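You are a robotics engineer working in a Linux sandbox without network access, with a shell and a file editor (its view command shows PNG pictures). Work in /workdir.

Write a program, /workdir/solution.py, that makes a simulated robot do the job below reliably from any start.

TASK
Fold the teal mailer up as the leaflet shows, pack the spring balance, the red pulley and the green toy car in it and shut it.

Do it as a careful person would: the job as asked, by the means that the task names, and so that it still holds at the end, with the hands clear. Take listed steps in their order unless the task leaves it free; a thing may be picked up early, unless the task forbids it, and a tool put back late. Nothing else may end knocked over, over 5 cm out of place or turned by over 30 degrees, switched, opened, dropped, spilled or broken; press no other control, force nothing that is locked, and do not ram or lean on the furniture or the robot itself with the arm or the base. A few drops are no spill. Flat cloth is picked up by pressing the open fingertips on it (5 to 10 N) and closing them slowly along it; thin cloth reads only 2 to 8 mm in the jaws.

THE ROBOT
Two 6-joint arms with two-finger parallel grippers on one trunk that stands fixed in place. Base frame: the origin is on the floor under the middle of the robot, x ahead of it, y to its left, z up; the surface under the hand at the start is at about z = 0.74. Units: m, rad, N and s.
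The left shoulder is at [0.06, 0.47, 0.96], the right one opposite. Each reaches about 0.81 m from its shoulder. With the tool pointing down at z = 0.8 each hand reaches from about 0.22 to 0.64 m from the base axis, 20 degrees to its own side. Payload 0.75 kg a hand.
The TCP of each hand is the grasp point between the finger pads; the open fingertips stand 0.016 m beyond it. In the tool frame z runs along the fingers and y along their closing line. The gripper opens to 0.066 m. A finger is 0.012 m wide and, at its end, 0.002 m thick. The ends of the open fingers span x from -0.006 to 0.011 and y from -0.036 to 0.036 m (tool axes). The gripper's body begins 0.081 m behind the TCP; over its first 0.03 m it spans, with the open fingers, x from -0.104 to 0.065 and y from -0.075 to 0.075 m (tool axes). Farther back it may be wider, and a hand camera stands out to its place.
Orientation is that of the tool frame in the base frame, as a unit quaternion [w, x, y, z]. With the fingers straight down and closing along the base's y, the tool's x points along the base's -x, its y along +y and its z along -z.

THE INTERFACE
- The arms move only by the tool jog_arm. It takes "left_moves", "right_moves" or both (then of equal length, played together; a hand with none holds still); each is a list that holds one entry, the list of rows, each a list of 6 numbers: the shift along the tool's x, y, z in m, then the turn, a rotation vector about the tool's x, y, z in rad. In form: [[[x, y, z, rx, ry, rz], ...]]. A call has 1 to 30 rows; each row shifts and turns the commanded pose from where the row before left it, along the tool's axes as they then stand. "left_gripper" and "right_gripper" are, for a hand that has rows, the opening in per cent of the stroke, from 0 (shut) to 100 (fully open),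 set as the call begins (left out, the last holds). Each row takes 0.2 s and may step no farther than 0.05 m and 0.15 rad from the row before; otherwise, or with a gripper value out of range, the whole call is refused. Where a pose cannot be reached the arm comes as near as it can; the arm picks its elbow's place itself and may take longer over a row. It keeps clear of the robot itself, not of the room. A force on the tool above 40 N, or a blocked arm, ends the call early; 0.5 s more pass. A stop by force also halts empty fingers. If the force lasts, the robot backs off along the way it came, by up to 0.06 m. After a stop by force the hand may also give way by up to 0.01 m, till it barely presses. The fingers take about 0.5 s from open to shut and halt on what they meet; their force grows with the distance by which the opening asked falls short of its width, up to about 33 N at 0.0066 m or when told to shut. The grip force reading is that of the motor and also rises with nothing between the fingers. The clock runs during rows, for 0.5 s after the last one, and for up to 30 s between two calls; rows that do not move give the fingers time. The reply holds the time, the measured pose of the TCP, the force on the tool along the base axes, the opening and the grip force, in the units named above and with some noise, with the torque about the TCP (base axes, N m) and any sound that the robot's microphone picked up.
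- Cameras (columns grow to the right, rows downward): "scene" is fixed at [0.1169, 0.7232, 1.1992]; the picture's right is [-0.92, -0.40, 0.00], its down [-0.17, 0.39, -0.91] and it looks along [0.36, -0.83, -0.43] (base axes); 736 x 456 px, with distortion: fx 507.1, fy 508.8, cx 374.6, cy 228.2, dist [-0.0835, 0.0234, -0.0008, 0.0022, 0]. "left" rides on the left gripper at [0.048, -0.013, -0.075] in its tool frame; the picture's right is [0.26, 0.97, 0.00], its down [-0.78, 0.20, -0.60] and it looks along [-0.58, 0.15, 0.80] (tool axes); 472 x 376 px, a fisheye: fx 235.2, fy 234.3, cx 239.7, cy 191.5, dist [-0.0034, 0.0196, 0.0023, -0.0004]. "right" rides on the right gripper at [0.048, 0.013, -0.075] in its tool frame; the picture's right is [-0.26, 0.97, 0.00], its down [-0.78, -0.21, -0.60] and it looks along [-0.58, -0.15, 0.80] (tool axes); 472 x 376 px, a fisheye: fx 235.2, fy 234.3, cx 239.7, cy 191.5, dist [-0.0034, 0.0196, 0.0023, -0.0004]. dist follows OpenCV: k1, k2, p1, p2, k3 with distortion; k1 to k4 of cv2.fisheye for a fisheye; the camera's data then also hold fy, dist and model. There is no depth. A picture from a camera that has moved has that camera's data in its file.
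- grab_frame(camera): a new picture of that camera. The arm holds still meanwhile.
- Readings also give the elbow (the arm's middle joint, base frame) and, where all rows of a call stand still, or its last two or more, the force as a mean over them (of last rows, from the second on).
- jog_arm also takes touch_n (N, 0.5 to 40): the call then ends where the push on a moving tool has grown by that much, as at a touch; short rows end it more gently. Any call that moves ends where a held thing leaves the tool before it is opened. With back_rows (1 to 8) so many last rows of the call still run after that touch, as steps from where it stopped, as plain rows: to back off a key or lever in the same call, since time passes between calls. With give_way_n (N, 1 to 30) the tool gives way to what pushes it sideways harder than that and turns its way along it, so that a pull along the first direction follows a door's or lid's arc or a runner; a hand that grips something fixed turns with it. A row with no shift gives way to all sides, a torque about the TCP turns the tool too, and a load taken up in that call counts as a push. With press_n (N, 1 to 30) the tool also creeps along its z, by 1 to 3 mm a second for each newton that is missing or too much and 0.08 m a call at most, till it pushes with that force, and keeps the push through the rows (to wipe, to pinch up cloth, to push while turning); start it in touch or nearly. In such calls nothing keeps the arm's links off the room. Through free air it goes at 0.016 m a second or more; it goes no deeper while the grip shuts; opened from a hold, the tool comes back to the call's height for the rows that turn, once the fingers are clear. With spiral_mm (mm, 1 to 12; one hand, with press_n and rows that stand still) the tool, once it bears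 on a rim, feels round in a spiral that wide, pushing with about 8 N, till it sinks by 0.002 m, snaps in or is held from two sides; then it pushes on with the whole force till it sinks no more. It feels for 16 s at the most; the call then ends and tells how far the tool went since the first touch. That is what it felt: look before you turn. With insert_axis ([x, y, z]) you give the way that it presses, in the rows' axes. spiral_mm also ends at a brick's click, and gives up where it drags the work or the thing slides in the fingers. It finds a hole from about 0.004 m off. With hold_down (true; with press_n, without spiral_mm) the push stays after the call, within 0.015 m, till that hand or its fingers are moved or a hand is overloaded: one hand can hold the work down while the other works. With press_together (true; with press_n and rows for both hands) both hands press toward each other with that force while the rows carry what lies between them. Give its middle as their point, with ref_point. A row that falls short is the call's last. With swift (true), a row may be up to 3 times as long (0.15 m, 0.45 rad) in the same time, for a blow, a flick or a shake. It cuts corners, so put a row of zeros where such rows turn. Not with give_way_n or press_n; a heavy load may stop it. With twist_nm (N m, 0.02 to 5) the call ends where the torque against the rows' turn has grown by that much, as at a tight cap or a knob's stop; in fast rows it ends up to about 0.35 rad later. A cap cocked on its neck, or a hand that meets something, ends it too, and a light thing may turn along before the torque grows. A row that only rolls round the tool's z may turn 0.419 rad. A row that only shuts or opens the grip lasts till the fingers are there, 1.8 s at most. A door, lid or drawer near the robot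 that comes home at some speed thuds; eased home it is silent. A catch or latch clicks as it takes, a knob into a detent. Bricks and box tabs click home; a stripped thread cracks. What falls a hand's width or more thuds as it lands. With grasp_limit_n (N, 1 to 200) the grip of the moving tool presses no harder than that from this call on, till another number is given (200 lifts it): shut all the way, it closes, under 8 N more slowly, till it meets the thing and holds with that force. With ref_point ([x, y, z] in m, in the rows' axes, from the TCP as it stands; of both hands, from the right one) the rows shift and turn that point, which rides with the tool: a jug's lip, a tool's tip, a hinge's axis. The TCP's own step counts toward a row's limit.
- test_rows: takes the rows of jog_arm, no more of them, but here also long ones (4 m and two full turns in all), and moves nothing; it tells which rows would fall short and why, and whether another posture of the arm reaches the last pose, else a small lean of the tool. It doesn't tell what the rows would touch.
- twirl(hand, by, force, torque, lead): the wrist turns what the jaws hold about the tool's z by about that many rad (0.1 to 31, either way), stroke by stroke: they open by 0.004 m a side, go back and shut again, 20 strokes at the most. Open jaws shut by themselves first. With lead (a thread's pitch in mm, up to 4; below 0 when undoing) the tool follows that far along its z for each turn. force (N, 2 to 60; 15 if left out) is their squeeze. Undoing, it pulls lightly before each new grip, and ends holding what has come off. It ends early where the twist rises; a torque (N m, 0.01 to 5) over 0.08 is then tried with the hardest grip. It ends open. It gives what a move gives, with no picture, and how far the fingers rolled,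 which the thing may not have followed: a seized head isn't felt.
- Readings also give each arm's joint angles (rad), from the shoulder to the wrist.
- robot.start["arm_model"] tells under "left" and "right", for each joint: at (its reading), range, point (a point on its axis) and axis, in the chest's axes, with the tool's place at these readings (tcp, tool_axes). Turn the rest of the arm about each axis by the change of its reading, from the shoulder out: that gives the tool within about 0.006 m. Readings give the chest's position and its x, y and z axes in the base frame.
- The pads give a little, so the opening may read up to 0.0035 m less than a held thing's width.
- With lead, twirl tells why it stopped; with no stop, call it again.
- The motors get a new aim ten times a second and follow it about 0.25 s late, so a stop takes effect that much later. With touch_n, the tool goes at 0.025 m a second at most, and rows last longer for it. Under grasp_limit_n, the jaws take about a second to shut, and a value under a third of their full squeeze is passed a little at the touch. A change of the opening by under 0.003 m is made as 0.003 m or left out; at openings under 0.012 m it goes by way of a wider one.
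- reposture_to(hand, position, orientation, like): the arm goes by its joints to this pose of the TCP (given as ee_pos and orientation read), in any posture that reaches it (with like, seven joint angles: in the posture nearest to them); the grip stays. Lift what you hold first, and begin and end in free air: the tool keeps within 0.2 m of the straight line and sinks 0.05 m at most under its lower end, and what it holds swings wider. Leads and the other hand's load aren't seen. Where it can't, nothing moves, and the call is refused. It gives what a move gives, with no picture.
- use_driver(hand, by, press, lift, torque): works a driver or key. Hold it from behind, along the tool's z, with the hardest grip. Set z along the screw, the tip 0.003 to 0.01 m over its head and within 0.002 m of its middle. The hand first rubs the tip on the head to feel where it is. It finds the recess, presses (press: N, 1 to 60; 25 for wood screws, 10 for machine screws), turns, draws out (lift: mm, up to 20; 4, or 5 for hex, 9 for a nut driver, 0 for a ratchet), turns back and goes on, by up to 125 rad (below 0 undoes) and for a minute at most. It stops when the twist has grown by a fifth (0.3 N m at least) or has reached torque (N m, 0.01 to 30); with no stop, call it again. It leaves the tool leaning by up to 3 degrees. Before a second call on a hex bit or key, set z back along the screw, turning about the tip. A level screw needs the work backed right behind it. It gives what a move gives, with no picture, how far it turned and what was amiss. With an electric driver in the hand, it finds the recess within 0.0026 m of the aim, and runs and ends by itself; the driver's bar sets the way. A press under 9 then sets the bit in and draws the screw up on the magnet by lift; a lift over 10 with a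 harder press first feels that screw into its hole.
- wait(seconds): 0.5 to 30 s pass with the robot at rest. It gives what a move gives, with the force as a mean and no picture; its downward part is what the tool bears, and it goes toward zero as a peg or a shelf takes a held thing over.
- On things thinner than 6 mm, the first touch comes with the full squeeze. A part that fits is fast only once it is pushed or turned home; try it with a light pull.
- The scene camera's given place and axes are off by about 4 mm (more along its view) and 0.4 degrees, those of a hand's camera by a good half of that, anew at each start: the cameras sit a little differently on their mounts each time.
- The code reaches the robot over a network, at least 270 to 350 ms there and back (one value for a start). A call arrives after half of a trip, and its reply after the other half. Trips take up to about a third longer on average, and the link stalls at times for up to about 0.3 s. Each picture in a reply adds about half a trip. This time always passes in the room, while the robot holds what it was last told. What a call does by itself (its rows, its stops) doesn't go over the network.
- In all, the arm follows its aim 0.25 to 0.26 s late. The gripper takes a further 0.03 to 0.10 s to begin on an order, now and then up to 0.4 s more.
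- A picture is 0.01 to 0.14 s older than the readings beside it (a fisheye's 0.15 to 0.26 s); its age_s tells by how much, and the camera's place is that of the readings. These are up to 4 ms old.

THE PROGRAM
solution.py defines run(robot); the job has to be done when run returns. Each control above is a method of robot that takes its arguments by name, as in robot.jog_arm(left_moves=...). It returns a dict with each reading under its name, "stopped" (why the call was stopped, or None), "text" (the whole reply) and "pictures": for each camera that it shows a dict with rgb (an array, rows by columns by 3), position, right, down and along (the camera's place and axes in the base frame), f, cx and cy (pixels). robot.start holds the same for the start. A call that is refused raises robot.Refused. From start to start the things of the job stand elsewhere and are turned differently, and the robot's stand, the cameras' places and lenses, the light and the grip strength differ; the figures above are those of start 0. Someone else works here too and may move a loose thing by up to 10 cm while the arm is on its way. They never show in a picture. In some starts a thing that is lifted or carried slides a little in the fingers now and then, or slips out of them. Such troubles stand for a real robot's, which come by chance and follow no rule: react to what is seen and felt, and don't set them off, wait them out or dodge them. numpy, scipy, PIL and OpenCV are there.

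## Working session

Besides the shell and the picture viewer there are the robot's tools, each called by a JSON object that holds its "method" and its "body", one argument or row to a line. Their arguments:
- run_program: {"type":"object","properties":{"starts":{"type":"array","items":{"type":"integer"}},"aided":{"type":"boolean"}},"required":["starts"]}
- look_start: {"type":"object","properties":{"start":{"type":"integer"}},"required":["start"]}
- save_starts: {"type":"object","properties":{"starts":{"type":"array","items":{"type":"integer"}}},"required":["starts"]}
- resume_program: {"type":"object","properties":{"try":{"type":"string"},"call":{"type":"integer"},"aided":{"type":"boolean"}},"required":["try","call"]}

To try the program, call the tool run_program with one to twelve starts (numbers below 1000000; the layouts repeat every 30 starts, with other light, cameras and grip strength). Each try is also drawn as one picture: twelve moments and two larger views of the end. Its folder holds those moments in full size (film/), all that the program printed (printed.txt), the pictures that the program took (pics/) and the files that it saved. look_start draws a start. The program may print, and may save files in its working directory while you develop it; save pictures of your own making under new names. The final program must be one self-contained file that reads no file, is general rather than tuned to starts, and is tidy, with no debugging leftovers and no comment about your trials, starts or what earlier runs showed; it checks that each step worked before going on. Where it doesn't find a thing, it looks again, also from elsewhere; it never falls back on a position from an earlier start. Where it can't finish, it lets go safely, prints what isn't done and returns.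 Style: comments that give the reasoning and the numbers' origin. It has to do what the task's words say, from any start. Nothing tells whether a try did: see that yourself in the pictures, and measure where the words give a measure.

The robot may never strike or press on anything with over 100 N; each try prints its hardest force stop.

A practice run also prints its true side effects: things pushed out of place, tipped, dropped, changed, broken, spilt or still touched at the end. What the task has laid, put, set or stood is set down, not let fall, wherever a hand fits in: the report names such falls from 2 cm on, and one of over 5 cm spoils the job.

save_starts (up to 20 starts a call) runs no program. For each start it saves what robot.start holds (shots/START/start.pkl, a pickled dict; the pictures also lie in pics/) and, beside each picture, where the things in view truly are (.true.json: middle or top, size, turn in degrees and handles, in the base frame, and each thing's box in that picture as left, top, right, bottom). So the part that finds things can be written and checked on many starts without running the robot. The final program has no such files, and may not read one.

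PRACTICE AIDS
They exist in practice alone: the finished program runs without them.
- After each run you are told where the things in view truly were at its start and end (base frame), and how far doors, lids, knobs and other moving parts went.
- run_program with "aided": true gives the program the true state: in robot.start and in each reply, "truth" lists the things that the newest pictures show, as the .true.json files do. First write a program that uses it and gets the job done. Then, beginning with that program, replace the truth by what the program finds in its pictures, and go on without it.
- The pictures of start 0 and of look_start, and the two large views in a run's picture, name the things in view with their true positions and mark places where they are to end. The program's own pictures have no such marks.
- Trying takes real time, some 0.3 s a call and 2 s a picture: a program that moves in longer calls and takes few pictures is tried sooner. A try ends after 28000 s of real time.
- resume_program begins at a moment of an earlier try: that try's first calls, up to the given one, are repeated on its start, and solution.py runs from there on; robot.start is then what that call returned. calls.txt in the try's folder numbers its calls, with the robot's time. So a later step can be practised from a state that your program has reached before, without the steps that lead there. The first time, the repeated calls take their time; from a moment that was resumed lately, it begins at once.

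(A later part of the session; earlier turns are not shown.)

```bash
cd /workdir/dev; cat ex.py
```

```text
MIR=np.diag([1.,-1,1,1])
MID=A(.0025,0,TIP)
OTHER={'left':'right','right':'left'}
def cs(a): return np.cos(np.radians(a)),np.sin(np.radians(a))
def aim(az,el,x=(0,0,-1)): return toolR(-(Rz(az)@Ry(-el)@A(1,0,0)),x)
def Q(R,p,at=MID): return T_(R,A(*p)/1e3-R@A(*at))
def off(T,u=0,v=0,z=0): return T_(p=A(u,v,z)/1e3)@T
def own(h,T): return T if h=='left' else MIR@T@MIR
def steps(a,b,d): return np.linspace(a,b,int(abs(a-b)/d)+2)[1:]
class Hand:
    """one hand, addressed in the mailer's frame and mirrored for the right one"""
    def __init__(s,g,h): s.g=g; s.h=h; s.a=g.arm[h]; s.s=-SIGN[h]; s.n='L' if h=='left' else 'R'
    def world(s,T): return s.g.M@own(s.h,T)
    def local(s,T): return own(s.h,inv(s.g.M)@T)
    def goal(s): return s.local(s.a.goal)
    def point(s,at): s.a.at=A(*at)*[1,s.s,1]
    def pos(s): return app(inv(s.g.M)@s.a.true(),s.a.at)*[1e3,1e3*s.s,1e3]
    def force(s): return s.g.M[:3,:3].T@s.a.force*[1,s.s,1]
    def go(s,T=None,push=None,gap=None,tag='_',**kw):
        Ts=[s.a.goal] if T is None else [s.world(t) for t in(T if isinstance(T,list) else [T])]
        if gap is not None: kw[s.h+'_gripper']=float(np.clip(gap/.66,0,100))
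        if push is not None: kw['push']={s.h:s.g.M[:3,:3]@(A(*push)*[1,s.s,1])}
        ok=s.g.move(**{s.h:Ts},tag=tag,**kw)
        if not ok and getattr(s.g,'held',None) and s.g.held[0]!=s.h:
            s.g.note('holder',[s.g.held[0]]); h,T,F=s.g.held; s.g.arm[h].push=np.zeros(3); s.g.move(**{h:T},push={h:(0,0,-F)},rows=2,tag='repress')
        if not ok: ok=s.g.move(**{s.h:Ts[-1]},tag=tag+' again',**kw)
        return ok
    def travel(s,T,gap=None,loaded=False,**kw):
        s.a.push=np.zeros(3); way=route(s.g,s.h,s.world(T),s.a.gap if gap is None else gap/1e3,loaded)
        return s.go([s.local(W) for W in way],gap=gap,step=.045,turn=.14,free=True,**kw)
    def settle(s): s.g.settle(s.h)
    def error(s): return s.pos()-app(inv(s.g.M)@s.a.goal,s.a.at)*[1e3,1e3*s.s,1e3]
    def load(s): return s.g.M[:3,:3].T@s.a.push*[1,s.s,1]
    def insist(s,tol=1.2,tries=3,k=(.3,.3,.6),tag='_'):
        for _ in range(tries):
            e=s.error()
            if abs(e).max()<tol: break
            s.go(push=s.load()-np.clip(e*k,-2,2),rows=1,still=1,tag=tag)
    def touch(s,T,above=3.5):
        """lowers the hand in small steps onto a surface expected at pose T; returns how far above T it was met"""
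        s.go(off(T,z=above+1.5),step=.004); free=s.force()[2]
        for dz in np.arange(above-.5,-5,-1.5):
            s.go(off(T,z=dz))
            if s.force()[2]-free>4 or s.error()[2]>3: break
        dz+=s.error()[2]; s.g.say('touch',s.h,round(dz,1),round(free),round(s.force()[2])); return dz
    def by(s,u=0,v=0,z=0,**kw): return s.go(off(s.goal(),u,v,z),**kw)
    def hold(s,R,p,gap,F=15,high=70):
        at=A(.0025-.0065*np.sign(R[2,0])*(abs(R[2,0])>.1),0,TIP); s.point(at)
        s.travel(Q(R,(*p,high),at),gap); s.go(Q(R,(*p,12),at),free=True); s.settle()
        dz=s.touch(Q(R,(*p,3),at),2); s.go(Q(R,(*p,3+dz),at),push=(0,0,-F),rows=3,still=1,tag='hold'); s.g.held=(s.h,s.a.goal,F)
    def unhold(s,up=80):
        s.g.held=None; s.go(push=(0,0,0),rows=2); s.by(z=7,rows=2); s.go(gap=12,still=2); T=s.goal(); s.go(off(T,*(T[:3,2]*up/T[2,2])))
HOLD_R=aim(100,58,(0,0,1))
def hold_base(H,F=15): H.hold(HOLD_R,(-17,np.interp(H.g.M[1,3],(.09,.2),(15,58)) if H.h=='right' and H.g.ang['bearR']<20 else 15),0,F,high=90)
def hold_flap(H): H.hold(aim(90,60,(0,0,-1)),(0,160),0)
def pad(v,z,u=0,tilt=15,x=-1,finger=1,gap=66,lean=0):
    """the tip of the outer (1) or inner (-1) finger at (u,v,z), the jaws closing along v"""
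    return Q(aim(90,90-tilt,(x,0,0))@Ry(lean*x),A(u,v,z)-finger*gap/2*A(0,cs(tilt)[0],-cs(tilt)[1]))
def lift_edge(H,u,v0,r,top=36,tilt=15,F=8,anchor=(0,-150),x=-1,dwell=0):
    H.point(A(.0025,-.033*x,TIP)); d=unit(A(anchor[0]-u,anchor[1]-v0-r,0))*F
    z0=.6; pt=lambda rr,th=0,dz=0:pad(v0+rr*cs(th)[0],z0+dz+rr*cs(th)[1],u,tilt,x)
    H.travel(pt(r+7,0,60),66); H.go(pt(r+7,0,9),free=True); H.settle()
    z0+=H.touch(pt(r+7,0,-.6)); H.go(pt(r+7,0,-1),push=(0,0,-2),tag='touch')
    H.go(pt(r-2,0,-1),rows=3,still=1,push=d+(0,0,-2),tag='side'); e=np.clip(H.pos()[1]-v0-r,-6,0); v0+=e
    H.go(pt(r,0,6),rows=4,push=d,tag='up')
    H.go([pt(r,t) for t in steps(np.degrees(6/r),top,np.degrees(3/r))],push=d*.7+(0,0,-1.5),tag='arc')
    if dwell: H.g.call('wait',seconds=dwell); H.go(tag='dwelt')
    H.go(pt(r+2,top),rows=2,push=(0,0,0)); H.go(pt(r+20,top*.6),tag='off')
    return pt
def ear_pose(w,th,el,r=36,d=10):
    """pinch on the left ear of wall w (+1 back) at wall angle th; the ear bends into the tool's plane"""
    z=aim(90,el)[:,2]; wall='back' if w>0 else 'front'; n='bearL' if w>0 else 'fearL'
    zw=frames({wall:th})[wall][:3,:3].T@z; a=np.degrees(np.arctan2(-zw[2],-zw[1]))
    F=frames({wall:th,n:a})[n]; y=F[:3,2]; R=np.array([np.cross(y,z),y,z]).T
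    if (R[:,0]@F[:3,0]>0)!=(w>0): R=R*[-1,-1,1]
    return Q(R,app(F,A(w*(54+r),85+d,1.5)/1e3)*1e3)
def wall_path(w,a,b): return [ear_pose(w,t,np.interp(t,(0,50,130),(42,35,35))) for t in steps(a,b,4)]
def lift_ear(H,w,F=8): lift_edge(H,78*w,85,49,F=F)
def raise_wall(H,w):
    H.point(MID); th=H.g.ang['back' if w>0 else 'front']
    if th<12:
        th=0; T=ear_pose(w,0,42,33,28); H.travel(off(T,0,30,25),45); H.go(off(T,0,30,0),free=True); H.settle()
        H.go(T,step=.006,tag='scoop'); H.go(gap=10,still=2); H.go(ear_pose(w,0,42),step=.006,tag='deep')
    else: T=wall_path(w,th,th)[-1]; H.travel(back_off(T,70),45); H.go(T,step=.012,free=True); H.settle()
    H.go(gap=0,still=2,tag='pinch')
    if H.a.gap<.001: raise Setback('no ear')
    for a,b,F in((0,40,2.5),(40,90,2.5),(90,143,2)):
        if b>th: H.go(wall_path(w,max(a,th),b),push=(-F*w,0,0),tag='raise%d'%b)
    H.g.call('wait',seconds=30); H.go(tag='dwelt')
    H.go(wall_path(w,143,90),push=(0,0,0)); H.go(gap=53,still=2); H.by(v=60,tag='out')
def ear_push(w,a,th=80,d=36,r=24,gap=7):
    wall='back' if w>0 else 'front'; n='bearL' if w>0 else 'fearL'
    p=app(frames({wall:th,n:a})[n],A(w*(54+r),85+d,1.5-gap)/1e3)*1e3
    az=np.interp(a,(0,90,170),(75,90,105) if w>0 else (80,80,70))
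    up=np.interp(a,(-20,45),(6,0))
    return Q(aim(az,37+up)@Rz(-90) if w>0 else aim(az,40+up)@Rz(-135),p)
def fold_ear(H,w,top=175,th=82,dwell=3):
    H.point(MID); E=lambda a:ear_push(w,a,th,r=np.interp(a,(20,70,130),(33,25,13)))
    H.travel(off(E(-20),0,40,45),0); H.go(E(-20),free=True); H.settle()
    for a,b in((-20,90),(90,140),(140,top)): H.go([E(t) for t in steps(a,b,9)],tag='ear%d'%b)
    if dwell: H.g.call('wait',seconds=dwell); H.go(tag='dwelt')
    H.go([E(t) for t in steps(top,75,10)]); H.by(0,60,50,tag='earback')
def right_walls(H):
    H.point(MID); F=lambda u,z=48:jaw(62,z,72,0,0,u,8); B=lambda u,v=115,z=112:jaw(v,z,50,0,0,u,0)
    H.travel(F(-98,85),0); H.go(F(-98),free=True); H.settle(); H.go(F(-59),step=.008,still=2,tag='front up'); H.go(F(-90),step=.008,tag='let'); H.go(F(-90,90))
    H.travel(B(20,160,130)); u=74+112*np.tan(np.radians(90-H.g.ang['back'])); H.go(B(u,150,120),free=True); H.go(B(u),free=True); H.settle(); H.go(B(52),step=.008,still=2,tag='back up'); H.go(B(92),step=.008,tag='let'); H.go(B(92,165,125))
def jaw(v,z,ang,gap,finger,u=-9,lean=None):
    """tip of the outer (1) or inner (-1) finger at (v,z); the tool rises at ang from the outward horizontal"""
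    return pad(v,z,u,90-ang,-1,finger,gap,np.interp(ang,(45,80),(0,21)) if lean is None else lean)
def on_outer(t,r,out=0): return A(88.2,1.5)+r*A(*cs(t))+out*A(*cs(t-90))
def on_inner(t,total,s=41):
    """point on the inner wall's outside, s from its crease; the top crease takes the first 92 degrees"""
    top=min(total-10,92); return on_outer(t,59.1)+6.8*A(*cs(t+top))+s*A(*cs(t+total))+1.5*A(*cs(t+total-90))
HUB=jaw(200,150,60,0,0,-10,0)
def ridge(z,u=-8,v=82.5): return Q(aim(180,76,(0,1,0)),(u,v,z))
def press_ridge(H,Fs=(8,12,16,20,25,30)):
    H.point(MID); H.travel(ridge(100),0); H.go(ridge(72),free=True); H.settle(); H.go(ridge(63),step=.004,tag='near')
    for F in Fs: H.go(push=(0,0,-F),rows=2,still=1,tag='press%d'%F)
    H.go(push=(0,0,0),rows=2); H.by(z=50,tag='up')
def on_flap(t,top,inner,s,out=1.5): return on_outer(t,59.1)+6.8*A(*cs(t+top))+s*A(*cs(t+top+inner))+out*A(*cs(t+top+inner-90))
def lift_flap(H,F=8): lift_edge(H,-20,151,61,top=38,tilt=15,F=F,anchor=(0,0),dwell=3)
def raise_side2(H):
    H.point(MID); J=lambda p,el:jaw(*p,el,56,1)
    H.travel(J((222,40),58),56); H.go(J((217,5),58),free=True); H.settle(); H.go(tag='down')
    H.go([J((202,5),54),J((172,9),50)],step=.008,tag='under')
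    for t,el in((25,48),(50,48),(70,50),(90,52)): H.go(J(on_flap(t,3,15,15),el),step=.008,tag='raise')
    for top,el in((20,52),(40,54),(60,56),(80,58),(95,60)): H.go(J(on_flap(91,top,15,15),el),step=.005,tag='top')
    H.g.call('wait',seconds=5); H.go(tag='dwelt')
    H.go([J(on_flap(t,top,15,15),56) for t,top in((88,60),(65,45),(40,40))],step=.008,tag='back'); H.by(v=25,tag='off')
def roll_side2(H):
    H.point(MID); P=lambda t,total,ang,gap,dv=0,dz=0:jaw(*on_inner(t,total)+(dv,dz),ang,gap,-1)
    H.travel(P(45,57,62,56,55,0),56); H.go(P(45,57,62,56,12),free=True)
    for a in((50,60,65),(70,72,70),(83,85,72),(85,105,74)): H.go(P(*a,56),step=.006,tag='ell')
    for a in((87,120,77,52),(89,135,82,42),(90,150,87,33)): H.go(P(*a),gap=a[3],rows=3,push=(0,0,-3),tag='roll')
    z=H.pos()[2]; H.go(jaw(79,z,90,0,0),push=(0,0,0),gap=22,rows=3,tag='level'); H.go(jaw(84.5,z,90,0,0),push=(0,0,2),gap=0,rows=3,still=2,tag='home')
    if H.a.gap>.011: H.go(push=(0,0,7),rows=2,still=2,tag='lift')
    if H.a.gap>.011: raise Setback('stall')
    H.go(gap=24,still=1,push=(0,0,0)); H.go(jaw(84.5,38,90,24,0)); H.go(gap=0,still=5,grasp_limit_n=10,tag='light')
    H.go(jaw(84.5,28,90,24,0),push=(0,0,-18),rows=3,still=1,tag='drag')
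    H.go(push=(0,0,0),rows=2); H.go(gap=36,still=2,grasp_limit_n=200); H.by(z=75,tag='away')
BOX=dict(front=88,back=88,**{n+s:90 for n in('fear','bear','outer','top','inner') for s in 'LR'})
def hold_pose(z=46,u=-20): return jaw(84.8,z,90,0,0,u,34)
def hold_wall(H,F=5):
    H.point(MID); H.travel(off(hold_pose(),-20,0,55),36); H.go(hold_pose(),free=True,tag='at'); H.settle(); H.go(gap=0,still=3,tag='pinch'); H.go(push=(0,0,-F),rows=2,still=1,tag='hold'); H.g.held=(H.h,H.a.goal,F)
def let_wall(H): H.g.held=None; H.go(push=(0,0,0),rows=2); H.go(gap=36,still=2); H.by(-20,0,60)
def tuck_pose(t,lid=0,s=24,dep=12,skew=25):
    F=frames(dict(BOX,lid=lid,tuck=t))['tuck']; z=-F[:3,:3]@A(cs(skew)[1],cs(skew)[0],0)
    return Q(toolR(z,F[:3,0]),app(F,A(217.7+s,72-dep,1.5)/1e3)*1e3)
def back_off(T,d): return T@T_(p=(0,0,-d/1e3))
def fold_tuck(H,top=125,dwell=10):
    t0=H.g.ang['tuck']; H.point(MID); H.travel(back_off(tuck_pose(t0),60),50); H.go(tuck_pose(t0),free=True); H.settle(); H.go(gap=0,still=3,tag='pinch')
    if H.a.gap<.001: raise Setback('no tuck')
    H.go([tuck_pose(t) for t in steps(t0,top,6)],tag='tuck')
    H.go([tuck_pose(t) for t in steps(top,top*.55-3,7)],tag='back'); H.go(gap=30,still=2); H.go(back_off(H.goal(),60),tag='out')
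def wing_pose(w,el=58,a=65,d=39):
    F=frames(dict(BOX,wingL=w))['wingL']; z=-F[:3,:3]@A(cs(el)[1],cs(el)[0],0)
    return Q(toolR(z,-F[:3,0]),app(F,A(113+a,76.7+d,1.5)/1e3)*1e3)
def beside(u,v,z=118): return Q(aim(90,20,(0,0,-1)),(u,v,z))
def fold_wing(H,top=80):
    w0=H.g.ang['wing'+H.n]; H.point(MID); H.travel(back_off(wing_pose(w0),50),50); H.go(wing_pose(w0),free=True); H.settle(); H.go(gap=0,still=3,tag='pinch')
    if H.a.gap<.001: raise Setback('no wing')
    H.go([wing_pose(t) for t in steps(w0,top,6)],tag='wing')
    H.g.call('wait',seconds=10); H.go([wing_pose(t) for t in steps(top,45,7)],tag='back'); H.go(gap=30,still=2); H.go(back_off(H.goal(),45),tag='out')
def crease_wing(H,dwell=30):
    H.point(MID); H.travel(beside(54,160),44); H.go(beside(54,125),free=True); H.settle()
    for u,v in((54,103),(49,90),(47,76),(49,61),(52,48)): H.go(beside(u,v),step=.006,tag='in')
    H.go(beside(52,48),gap=30,rows=3,tag='shut'); H.go(beside(52,48),gap=18,rows=3,still=2,tag='flat')
    H.g.call('wait',seconds=dwell); H.go(tag='dwelt'); H.go(beside(45,55),gap=46,rows=3,still=1,tag='open'); H.go(beside(45,135),tag='off')
def ridge_hold(z): return jaw(84,z,54,0,0,-5,0)
def hold_ridge(H,F=10):
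    H.point(MID); H.travel(off(ridge_hold(90),0,30,0),0); H.go(ridge_hold(72),free=True); H.settle(); H.go(ridge_hold(63),step=.004); H.go(push=(0,0,-F),rows=2,still=1,tag='hold'); H.g.held=(H.h,H.a.goal,F)
def lid_points(L,t,a=72,s=28):
    F=frames(dict(back=90,lid=L,tuck=t)); return app(F['lid'],A(113+a,0,0)/1e3)*1e3,app(F['tuck'],A(217.7+s,0,0)/1e3)*1e3
def lid_jaw(p,beta,gap,v=12,lean=5):
    """the rear fingertip at p; the tool's top leans to the front by beta"""
    R=Ry(-beta)@aim(90,90-lean,(0,1,0)); return Q(R,p+A(0,v,0)-gap/2*(Ry(-beta)@A(1,0,0)))
def on_lid(L,a,out): return app(frames(dict(back=90,lid=L))['lid'],A(113+a,0,-out)/1e3)*1e3
def back_pose(L,gap=0,v=-5): return Q(aim(163,np.interp(L,(-60,0),(55,40)),(0,0,-1)),on_lid(L,82,-5-gap)+(0,v,0))
def lean_lid(H,top=-68):
    H.point(MID); H.travel(back_off(back_pose(0,25),50),0); H.go(back_pose(0,25),free=True)
    for a,b in((10,-25),(-25,-50),(-50,top)): H.go([back_pose(L) for L in steps(a,b,5)],push=(1,0,-.5),tag='lean%d'%b)
    H.go([back_pose(L) for L in steps(top,-25,8)],push=(0,0,0),tag='back'); H.go(back_off(H.goal(),70),tag='off')
def swing_pose(L,gap=0,v=-20): return Q(aim(90,65,(0,1,0)),(on_lid(L,88,4) if L>0 else on_lid(L,106,0)+(9,0,-17))+(gap,v,0))
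def swing_lid(H,top=50):
    L0=H.g.ang['lid']-7; H.point(MID); H.travel(off(swing_pose(L0,20),0,30,65),0); H.go(swing_pose(L0,20),free=True)
    for a,b in((L0,0),(0,30),(30,top)): H.go([swing_pose(L) for L in steps(a,b,5)],push=(-1,0,-1),tag='lid%d'%b)
    H.go([swing_pose(L) for L in steps(top,0,8)],push=(0,0,0),tag='back'); H.by(15,20,60,tag='off')
def fork(L,t,beta,extra=0,s=30,v=-5):
    """front fingertip on the tuck, rear one on the lid's back (extra behind it)"""
    q=lid_points(L,t,s=s)[1]; e=A(cs(beta)[0],0,cs(beta)[1]); p=on_lid(L,0,0); n=on_lid(L,0,1)-p
    gap=(p-q)@n/(e@n)+extra; return lid_jaw(q+e*gap,beta,gap,v=v,lean=12),gap
def tuck_in(H,t=117):
    L0,t0=H.g.ang['lid'],H.g.ang['tuck']; H.point(MID); B=lambda L:np.interp(L,(-20,10,70),(-10,5,28))
    T,gap=fork(L0,t0,B(L0),12); H.travel(back_off(T,50),gap); H.go(back_off(T,6),free=True); H.settle()
    for k,ex in((75,9),(95,7),(107,4),(t,0)): T,gap=fork(L0,k,B(L0),ex); H.go(T,gap=gap,push=(0,0,-2),rows=3,tag='fork%d'%k)
    for L in(*steps(L0,52,12),58,64,70): T,gap=fork(L,t,B(L)); H.go(T,gap=gap,push=(-.5,0,-2),rows=3,tag='in%d'%L)
    H.go(lid_jaw(lid_points(72,0)[0],10,56,v=0),gap=56,push=(0,0,-1),rows=3,tag='open'); release(H.g); to_look(Hand(H.g,OTHER[H.h]))
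    for L,b in((78,0),(84,-8),(90,-12)): H.go(lid_jaw(lid_points(L,0)[0],b,56,v=0),rows=2,tag='lid%d'%L)
    for F in(3,6,10): H.go(push=(0,0,-F),rows=2,still=1)
    H.g.call('wait',seconds=30); H.go(push=(0,0,0),rows=2,tag='pressed'); H.by(z=12,step=.003); H.by(z=60,step=.01)
```

```bash
cd /workdir/dev; cat job.py dbg.py e2.py; cat o.sh p.sh mk.py
```

```text
WORK=(.345,.07)
LOOK=Q(aim(90,68,(0,0,-1)),(15,140,230))
def look_at(h,p,d,el=80,az=190):
    """tool pose whose camera has p in the middle of its clear view from distance d"""
    R=aim(az,el,(0,0,-1))@Ry(15); return T_(R,A(*p)+Rz(az)@Ry(-el)@A(d,0,0)-R@A(.048,0,-.075))
def see_board(g,R):
    p=A(.44,-.26)
    for _ in range(3):
        R.travel(R.local(look_at('right',(*p,TABLE+BOARD),.32)),66); c=g.look('right','board'); o=find_board(c,g.cam_pose(c))
        if o is None: continue
        p,yaw,l,w=rectangle(o.astype(np.float32)); g.board=T_(rotv([0,0,yaw]),(*p,TABLE+BOARD))
        if abs(l-220)<12 and abs(w-160)<12: break
    g.say('board',g.board[:2,3]*1e3,round(l),round(w))
def clear_y(g,zones):
    y=WORK[1]
    for inset,u0,u1,v in zones:
        c=A((1,1,0),(1,-1,0),(-1,-1,0),(-1,1,0))*A(110-inset,80-inset,0)/1e3
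        P=app(g.board,np.vstack([np.linspace(c[i-1],c[i],60) for i in range(4)])); u=(P[:,0]-WORK[0])*1e3; k=(u>u0)&(u<u1)
        if k.any(): y=max(y,P[k,1].max()+v/1e3)
    return y
FLAT_ZONES=((0,-65,20,253),(0,-65,100,233),(0,-120,220,150),(25,-65,30,275),(25,-95,150,262))
RAISED_ZONES=((0,-70,70,122),(25,-70,70,145))
def offset(g,W):
    d=inv(W)@g.M; return np.linalg.norm(d[:2,3]),abs(np.degrees(yaw_of(d)))
def haul(g,hands,F):
    """add sideways push until the pressed fingertips have got where they were sent"""
    for _ in range(4):
        lag={h:(app(g.arm[h].goal,g.arm[h].at)-app(g.arm[h].true(),g.arm[h].at))*(1e3,1e3,0) for h in hands}
        if max(map(np.linalg.norm,lag.values()))<3: break
        g.move(**{h:g.arm[h].goal for h in hands},push={h:g.arm[h].push+np.clip(.3*lag[h],-2,2) for h in hands},rows=2,still=1,tag='haul')
def drag(H,W,F=5):
    g=H.g; d=W[:3,3]-g.M[:3,3]; H.go(push=(0,0,-F),rows=2)
    H.go(H.local(T_(p=d)@H.a.goal),push=(g.M[:3,:3].T@unit(d))*[1,H.s,1]*.33*F+(0,0,-F),step=.008,still=1,tag='drag'); haul(g,[H.h],F); g.M=T_(p=d)@g.M; release(g)
SPOTS=((0,180),(0,125),(35,60),(85,108),(165,60))
def turn_blank(g,W,spots=SPOTS,F=5):
    at=A(.009,0,TIP); spot={}; R={h:own(h,T_(aim(90,65)))[:3,:3] for h in HANDS}
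    for h in HANDS:
        g.arm[h].at=at; ps=[A(u,-SIGN[h]*v,3)/1e3 for u,v in spots]
        spot[h]=next((p for p in ps if min(app(M,p)[0] for M in(g.M,W))>.275),ps[-1])
    dz={h:0 for h in HANDS}; pose=lambda M,z=0:{h:Q(R[h],app(M,spot[h])*1e3+(0,0,z+dz[h]),at) for h in HANDS}
    for h,T in pose(g.M,70).items(): H=Hand(g,h); H.travel(H.local(T),0)
    g.move(**pose(g.M,9),free=True,tag='_'); g.settle(*HANDS)
    for h,T in pose(g.M).items(): H=Hand(g,h); dz[h]=H.touch(H.local(T),2)
    g.move(**pose(g.M),push={h:(0,0,-F) for h in HANDS},rows=2,still=1,tag='press')
    way=[pose(between(g.M,W,t)) for t in steps(0,1,.2)]; d={h:app(W,spot[h])-app(g.M,spot[h]) for h in HANDS}
    g.move(**{h:[w[h] for w in way] for h in HANDS},push={h:d[h]/(np.linalg.norm(d[h])+.004)*.33*F+(0,0,-F) for h in HANDS},step=.008,still=2,tag='drag'); haul(g,HANDS,F); g.M=W
    g.move(**pose(W),push={h:(0,0,-F) for h in HANDS},tag='_'); g.move(**pose(W,8),push={h:(0,0,0) for h in HANDS},rows=3,tag='_'); g.move(**pose(W,60),free=True,tag='_')
def reachable(H,T,elbow=.45): q=ik(H.h,H.world(T)); return q is not None and q[2]>elbow
def to_look(H):
    T=next((T for v in range(0,200,10) for T in[off(LOOK,v=v)] if reachable(H,T)),LOOK); d=dist(H.goal(),T)[0]
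    if d>.012: H.travel(T,66 if d<.03 or H.a.grip>50 else H.a.grip*.66)
    if H.a.grip<100: H.go(gap=66,still=1)
def flat_views(g,hands):
    for H in hands: to_look(H)
    for cam in [H.h for H in hands]+['scene']: add_view(g,g.look(cam,'cal'))
def prepare(g,L,R):
    for cam in('left','scene','right'): add_view(g,g.picture(g.r.start,cam))
    for h in HANDS: g.anchor(h,park(g,h))
    for h in HANDS: survey(g,h,FAR,g.M); g.move(**{h:park(g,h)},free=True,step=.045,turn=.14,tag='_')
    see_board(g,R); y=min(clear_y(g,FLAT_ZONES),.21); g.work=T_(Rz(np.interp(y,(.16,.21),(0,-3))),(WORK[0],y,TABLE)); g.say('work',g.work[:2,3]*1e3,'misfit',g.misfit)
    g.move(right=park(g,'right'),free=True,step=.045,turn=.14,tag='_')
    for h in HANDS: survey(g,h,NEAR,g.work); g.move(**{h:park(g,h)},free=True,step=.045,turn=.14,tag='_')
    for _ in range(4):
        d,a=offset(g,g.work); g.say('off',round(d*1e3),round(a,1))
        if d<.008 and a<3.5: break
        try: turn_blank(g,g.work)
        except Setback as e: g.say('setback',e); recover(g)
        g.epochs.append(g.M); flat_views(g,[L,R])
    if len(g.epochs)==1: flat_views(g,(L,R))
    g.say('misfit',g.misfit,'dq',np.r_[L.a.dq,R.a.dq]*1e3)
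def release(g):
    if g.held: H=Hand(g,g.held[0]); (let_wall if g.hold=='hold_wall' else Hand.unhold)(H)
def recover(g):
    """after a stop: open, draw back along the fingers, and let go of the box"""
    for h in HANDS:
        H=Hand(g,h); H.a.push=np.zeros(3); H.a.goal=H.a.true()
        if(g.held and g.held[0]==h) or H.pos()[2]>200: continue
        try: H.go(off(H.goal(),z=2),gap=min(H.a.gap*1e3+25,66) if H.a.grip<50 and H.a.gap>.001 else None,still=2); H.go(off(back_off(H.goal(),45),z=10),step=.012,tag='retreat')
        except Setback as e: g.say('setback in retreat',e)
    release(g)
def observe(g,tag='',**expect):
    hands=[Hand(g,h) for h in HANDS if not(g.held and g.held[0]==h)]
    for H in hands: to_look(H)
    views=[View(c,g.cam_pose(c)) for c in(g.look(cam,'_') for cam in[H.h for H in hands]+['scene'])]
    M,ang,good,n=fit_box(views,g.M,g.ang,expect); log_obs(g,views,tag,expect,M,ang,good,n)
    g.M,g.ang=M,dict(ang,**g.fixed)
def take_hold(g,H,hold):
    if g.held and(g.held[0],g.hold)==(H.h,hold.__name__): return
    if g.held: release(g); observe(g,'released')
    g.hold=hold.__name__; hold(H); observe(g,'held')
def work(g,what,done,action,holder,last=False,tries=3,**expect):
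    for attempt in range(tries):
        if done(g.ang): return
        try:
            take_hold(g,*holder); action(attempt)
            if last: release(g)
        except Setback as e: g.say('setback',what,e); recover(g)
        observe(g,what,**expect)
    if not done(g.ang): raise Stuck(what)
def height(ang,panel,u,v): return app(frames(ang)[panel],A(u,v,0)/1e3)[2]*1e3
def walls(g,L,R):
    g.fixed={}; holder=(R,hold_flap)
    for w,wall,ear in((1,'back','bearL'),(-1,'front','fearL')):
        def act(attempt):
            if attempt and g.ang[wall]<12: g.ang[ear]=0
            work(g,'lift '+ear,lambda a:a[wall]>=12 or a[ear]>8,lambda i:lift_ear(L,w,8+i),holder,tries=5,**{ear:16}); take_hold(g,*holder); raise_wall(L,w)
        work(g,wall,lambda a:a[wall]>72,act,holder,last=w<0,**{wall:84,ear:-6})
def ears(g,L,R):
    for H,O,order in((L,R,(-1,1)),(R,L,(1,-1))):
        for w in order:
            ear=('bear' if w>0 else 'fear')+H.n
            work(g,ear,lambda a:a[ear]>76,lambda i:fold_ear(H,w,150,84,20),(O,hold_base),last=H is L and w>0,**{ear:87,'back' if w>0 else 'front':77})
    work(g,'upright',lambda a:min(a['front'],a['back'])>80,lambda i:right_walls(R),(L,hold_base),front=84,back=82)
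def side(g,H,O):
    o,t,n=(p+H.n for p in('outer','top','inner')); holder=(O,hold_base)
    def lift_and_raise(attempt):
        if attempt and g.ang[o]<8: g.ang.update({o:0,t:0,n:0})
        work(g,'lift '+n,lambda a:height(a,n,0,212*H.s)>8,lambda i:lift_flap(H,8+i),holder,tries=5,**{n:13}); take_hold(g,*holder); raise_side2(H)
    work(g,'raise '+o,lambda a:a[o]>28 and a[t]+a[n]>38,lift_and_raise,holder,**{o:42,t:44,n:13})
    W=T_(p=(WORK[0],clear_y(g,RAISED_ZONES),TABLE))
    if H.h=='right': work(g,'drag',lambda a:offset(g,W)[0]<.025,lambda i:drag(O,W),holder)
    snapshot(g,'raised'+H.n); clicks=g.clicks
    def roll(attempt): roll_side2(H); press_ridge(H,(10,16,22))
    work(g,'roll '+o,lambda a:a[o]>82,roll,holder,last=True,**{o:90,t:90,n:90,'fear'+H.n:90,'bear'+H.n:90,'front':88,'back':88})
    g.fixed.update({p+H.n:90 for p in('outer','top','inner','fear','bear')}); g.ang.update(g.fixed); g.say('clicks',g.clicks-clicks)
    work(g,'tabs '+o,lambda a:g.clicks>clicks,lambda i:press_ridge(H,(16,22,28)),holder,last=True,tries=2)
def sideR(g,L,R): side(g,R,L)
def sideL(g,L,R): side(g,L,R)
def flaps(g,L,R):
    work(g,'tuck',lambda a:a['tuck']>42,lambda i:fold_tuck(L,110),(R,hold_wall),tuck=54)
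    for H,O in((L,R),(R,L)):
        wing='wing'+H.n
        work(g,wing,lambda a:a[wing]>32,lambda i:fold_wing(H),(O,hold_wall),**{wing:44})
        work(g,'crease '+wing,lambda a:a[wing]>83,lambda i:crease_wing(H),(O,hold_wall),last=True,**{wing:92})
    snapshot(g,'wings')
    work(g,'lean',lambda a:a['lid']<-18,lambda i:lean_lid(L),(R,hold_ridge),last=True,lid=-28,tuck=42)
PLACES={CAR:(0,4,22,-26,20),PULLEY:(-17,18,26,42,20),BALANCE:(0,12,-11,0,0)}
def pack(g,H,name,P):
    """P: item frame, origin at its foot"""
    along,lean,u,v,tilt=PLACES[name]; width=GOODS[name][0][1]; best=None
    for turn in(180,) if name==PULLEY else(0,180):
      for flip in(0,180):
        G=Q(Ry(lean)@np.diag([1.,-1,-1])@Rz(flip),(-along,0,6)); D=g.M@T_(Ry(-tilt)@Rz(-90),A(u,v,5+width/2*cs(tilt)[1])/1e3); Ts=P@T_(Rz(turn))@G,D@G
        qs=[ik(H.h,T) for T in Ts]
        if any(q is None for q in qs): continue
        m=max(abs(q[5]) for q in qs)
        if best is None or m<best[0]: best=(m,*Ts)
    _,a,b=best; a,b=H.local(a),H.local(b); H.point(MID)
    H.travel(off(a,z=70),width+26); H.go(off(a,z=25),free=True); H.settle(); g.look(H.h,'hover'); H.go(a,step=.008,free=True,tag='at'); H.go(gap=0,still=4,tag='grip')
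    H.by(z=25,step=.01); H.by(z=40,tag='lifted'); g.look(H.h,'lifted'); up=lambda d:off(b,-d*cs(tilt)[1],0,d*cs(tilt)[0]); top=up(80); gate=off(top,-12,200-app(top,MID)[1]*1e3,0)
    H.travel(gate,loaded=True); H.go([off(top,-12),top],free=True,tag='over'); g.look(H.h,'over'); H.go(up(25),step=.012,free=True); H.settle(); H.go(b,step=.006,still=1,tag='down')
    H.go(gap=width+8,still=3,tag='open'); H.go(top,step=.012); g.look(H.h,'in'); H.go([off(top,-12),gate],free=True)
def goods(g,L,R):
    for name in GOODS:
        L.travel(off(LOOK,0,120,0)); p=g.board[:3,3]
        for d in(.28,.2):
            R.travel(R.local(look_at('right',p,d)),66); c=g.look('right','goods'); miss,P=find_good(c,g.cam_pose(c),name,TABLE+BOARD); p=P[:3,3]
        pack(g,R,name,P); observe(g,name)
def shut(g,L,R):
    work(g,'swing',lambda a:a['lid']>0,lambda i:swing_lid(L),(R,hold_ridge),lid=13,tuck=50)
    work(g,'shut',lambda a:a['lid']>85,lambda i:tuck_in(L),(R,hold_ridge),tries=1,lid=90,tuck=90)
STAGES=[prepare,walls,ears,sideR,sideL,flaps,goods,shut]
import sys,base64,zlib,traceback
np.set_printoptions(suppress=True,linewidth=200,precision=1)
SHORT={'front wall':'front','back wall':'back','lid':'lid','tuck flap':'tuck','left front ear':'fearL','right front ear':'fearR','left back ear':'bearL','right back ear':'bearR','left outer wall':'outerL','right outer wall':'outerR','left wall top':'topL','right wall top':'topR','left inner wall':'innerL','right inner wall':'innerR','left lid wing':'wingL','right lid wing':'wingR'}
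OUT=[]
def truth_ang(tr): return {SHORT.get(t['name'][12:],t['name'][12:]):t['now'] for t in tr or [] if t['name'].startswith('teal mailer ') and 'now' in t}
def truth_str(tr):
    if not tr: return ''
    m=[t for t in tr if t['name']=='teal mailer']
    return (('M%s y%s t%s '%(m[0]['centre'],m[0]['yaw']+90,m[0]['tilt'])).replace('0.','.') if m else '')+' '.join('%s:%.0f'%(k,v) for k,v in sorted(truth_ang(tr).items()) if abs(v)>=2)
def _say(s,*a): OUT.append('%d '%s.n+' '.join(str(x) for x in a))
def _note(s,tag,G):
    s.log.append(dict(n=s.n,tag=tag,hands=list(G),truth=s.last.get('truth'),clock=s.last['clock'],M=s.M,arms={h:dict(q=a.q,cmd=a.cmd,goal=a.goal,true=a.true(),gap=a.gap,force=a.force,side=a.side.copy(),edge=a.edge.copy()) for h,a in s.arm.items()}))
    if tag[:1]!='_':
        Mi=inv(s.M) if s.M is not None else np.eye(4)
        s.say(tag,*['%s at%s e%s F%s g%.1f'%(h[0],app(Mi@s.arm[h].true(),s.arm[h].at)*1e3,Mi[:3,:3]@(app(s.arm[h].true(),s.arm[h].at)-app(s.arm[h].goal,s.arm[h].at))*1e3,np.round(Mi[:3,:3]@s.arm[h].force).astype(int),s.arm[h].gap*1e3) for h in G],truth_str(s.last.get('truth')) if VERB else '')
def _pic(s,c,r,tag):
    s.log.append(dict(n=s.n,tag=tag,pic=c,truth=r.get('truth'),T=s.cam_pose(c),M=s.M,ang=dict(s.ang)))
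    if tag not in('cal','_') and r.get('truth'): s.say('pic',c['name'],tag,truth_str(r.get('truth')))
Rig.say=_say;Rig.note=_note;Rig.pic=_pic
VERB=False
FAKE={h+k:v for h in HANDS for k,v in(('_ee_pos',[.3,0,1]),('_orientation',[0,0,1,0]),('_joint angles',[1]*7),('_finger_gap',0),('_force',[0,0,0]))}
STATES={}
def snapshot(g,name):
    d={k:v for k,v in g.__dict__.items() if k not in('r','log','last','arm')}; d['arm']={h:dict(a.__dict__) for h,a in g.arm.items()}
    STATES[name]=pickle.dumps(d); g.say('== state',name)
def restore(robot):
    g=Rig.__new__(Rig); d=pickle.loads(zlib.decompress(base64.b64decode(STATE))); arms=d.pop('arm'); g.__dict__.update(d); g.r=robot; g.log=[]; g.last=dict(robot.start,clock=0); g.arm={}
    for h in arms: a=Arm(h,robot.start if h+'_ee_pos' in robot.start else FAKE); a.__dict__.update(arms[h]); g.arm[h]=a
    return g
def true_M(truth):
    T={t['name']:t for t in truth}; m=T['teal mailer']; return T_(Rz(m['yaw']+90),(*m['centre'][:2],.74))
def run(robot):
    g=restore(robot) if STATE else Rig(robot)
    try: main(g)
    except Exception: OUT.append('Error '+' < '.join(f.name+':%d'%f.lineno for f in traceback.extract_tb(sys.exc_info()[2])[::-1][:5])+' '+traceback.format_exc().strip().split('\n')[-1]); print(OUT[-1][-200:])
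    pickle.dump(dict(log=g.log,states=STATES),open('log.pkl','wb')); open('out.txt','w').write('\n'.join(OUT)+'\n')
def truth_M(tr):
    T={t['name']:t for t in tr}; a=[(0,0)]; b=[T['teal mailer']['centre'][:2]]; y=[]
    for n,p,ax in(('front wall',(-54,0),90),('back wall',(54,0),-90),('left outer wall',(0,88.2),0),('right outer wall',(0,-88.2),180)):
        t=T.get('teal mailer '+n)
        if t: a.append(p); b.append(t['pivot'][:2]); y.append((np.degrees(np.arctan2(t['axis'][1],t['axis'][0]))-ax+180)%360-180)
    R=Rz(np.mean(y+[T['teal mailer']['yaw']+90])); return T_(R,[*(np.mean(b,0)-R[:2,:2]@np.mean(a,0)/1e3),.74])
def merged(g,n):
    T={}
    for r in g.log[-n:]:
        for t in r.get('truth') or []: T[t['name']]=t
    return list(T.values())
def log_obs(g,views,tag,expect,M,ang,good,n):
    tr=merged(g,len(views)); d=log6(inv(g.M)@M); out='OBS %s %d/%d moved %.0f %.0f %.1f'%(tag,good,n,d[3]*1e3,d[4]*1e3,np.degrees(d[2])); Mt=None; A_=truth_ang(tr)
    if any(t['name']=='teal mailer' for t in tr):
        Mt=g.D@truth_M(tr); e=log6(inv(Mt)@M)
        if np.hypot(*e[3:5])>.002 or abs(e[2])>.015: out+=' ERR %.1f %.1f %.1f'%(e[3]*1e3,e[4]*1e3,np.degrees(e[2]))
    g.log.append(dict(n=g.n,tag=tag,obs=len(views),M0=g.M,Mt=Mt,ang0=dict(g.ang),expect=expect,angt=A_,truth=tr))
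    g.say(out,*['%s:%.0f/%.0f'%(k,ang[k],A_.get(k,-99)) for k in ang if k in expect or(k in A_ and abs(dict(ang,**g.fixed)[k]-A_[k])>5)])
def stages(g,first=0,last=99):
    L,R=Hand(g,'left'),Hand(g,'right')
    for f in STAGES[first:last]:
        f(g,L,R)
        if f is prepare and merged(g,3): g.D=g.M@inv(true_M2(merged(g,3))); g.say('D',log6(inv(g.M)@g.D@g.M)*1e3)
        snapshot(g,f.__name__)
def true_M2(truth):
    T={t['name']:t for t in truth}; m=T['teal mailer']; a=[];b=[]
    flat={'front wall':(-83.5,0),'back wall':(83.5,0),'left outer wall':(0,117.8),'right outer wall':(0,-117.8),'lid':(165.4,0),'left inner wall':(0,183.1),'right inner wall':(0,-183.1),'left front ear':(-82.1,108.7),'right front ear':(-82.1,-108.7),'left back ear':(82.1,108.7),'right back ear':(82.1,-108.7),'left wall top':(0,150.7),'right wall top':(0,-150.7)}
    for n,p in flat.items():
        if 'teal mailer '+n in T: a.append(A(*p)/1e3); b.append(T['teal mailer '+n]['centre'][:2])
    a=np.array(a+[(0,0)]);b=np.array(b+[m['centre'][:2]]); ca,cb=a.mean(0),b.mean(0); u,v=a-ca,b-cb
    yaw=np.arctan2((u[:,0]*v[:,1]-u[:,1]*v[:,0]).sum(),(u*v).sum()); R=rotv([0,0,yaw])
    return T_(R,[*(cb-R[:2,:2]@ca),.74])
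VERB=True
def main(g): stages(g,0,99)
#!/bin/bash
# o.sh RUN [grep pattern] : out.txt of all tries of a run
cd /workdir; r=${1:-$(ls runs | tail -1 | cut -c1-3)}
for d in runs/${r}*; do echo $d; sed 's/M\[[^]]*\] y[-0-9.]* t0//;s/bear/b/g;s/fear/f/g;s/inner/i/g;s/outer/o/g;s/top\([LR]\)/t\1/g;s/wing/w/g;s/front:/F:/;s/back:/B:/;s/  */ /g;s/\[ /[/g' $d/out.txt | grep -E "${2:-.}" | cut -c1-${W:-170}; done
#!/bin/bash
# p.sh N cols scale [pattern] : montage of the last N pictures of the last run
cd /workdir; d=$(ls -d runs/${RUN}* | tail -1); python3 dev/mont.py dev/z.png $2 $3 $(ls $d/pics/*$4*.png | tail -$1)
#!/usr/bin/env python3
# usage: mk.py exp.py [run_dir state_name]
import sys,pickle,zlib,base64,glob,os
os.chdir('/workdir/dev')
parts=open('parts.txt').read().split()
src=''.join(open(f).read() for f in parts+['dbg.py',sys.argv[1]])
st=None
if len(sys.argv)>2:
    d=glob.glob('/workdir/runs/%s*'%sys.argv[2])[0]
    raw=pickle.load(open(d+'/log.pkl','rb'))['states'][sys.argv[3]]; st=base64.b64encode(zlib.compress(raw)).decode()
    print('resume',os.path.basename(d),'call',pickle.loads(raw)['n'])
open('/workdir/solution.py','w').write(src+'\nSTATE=%r\n'%st); compile(src,'s','exec')
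```

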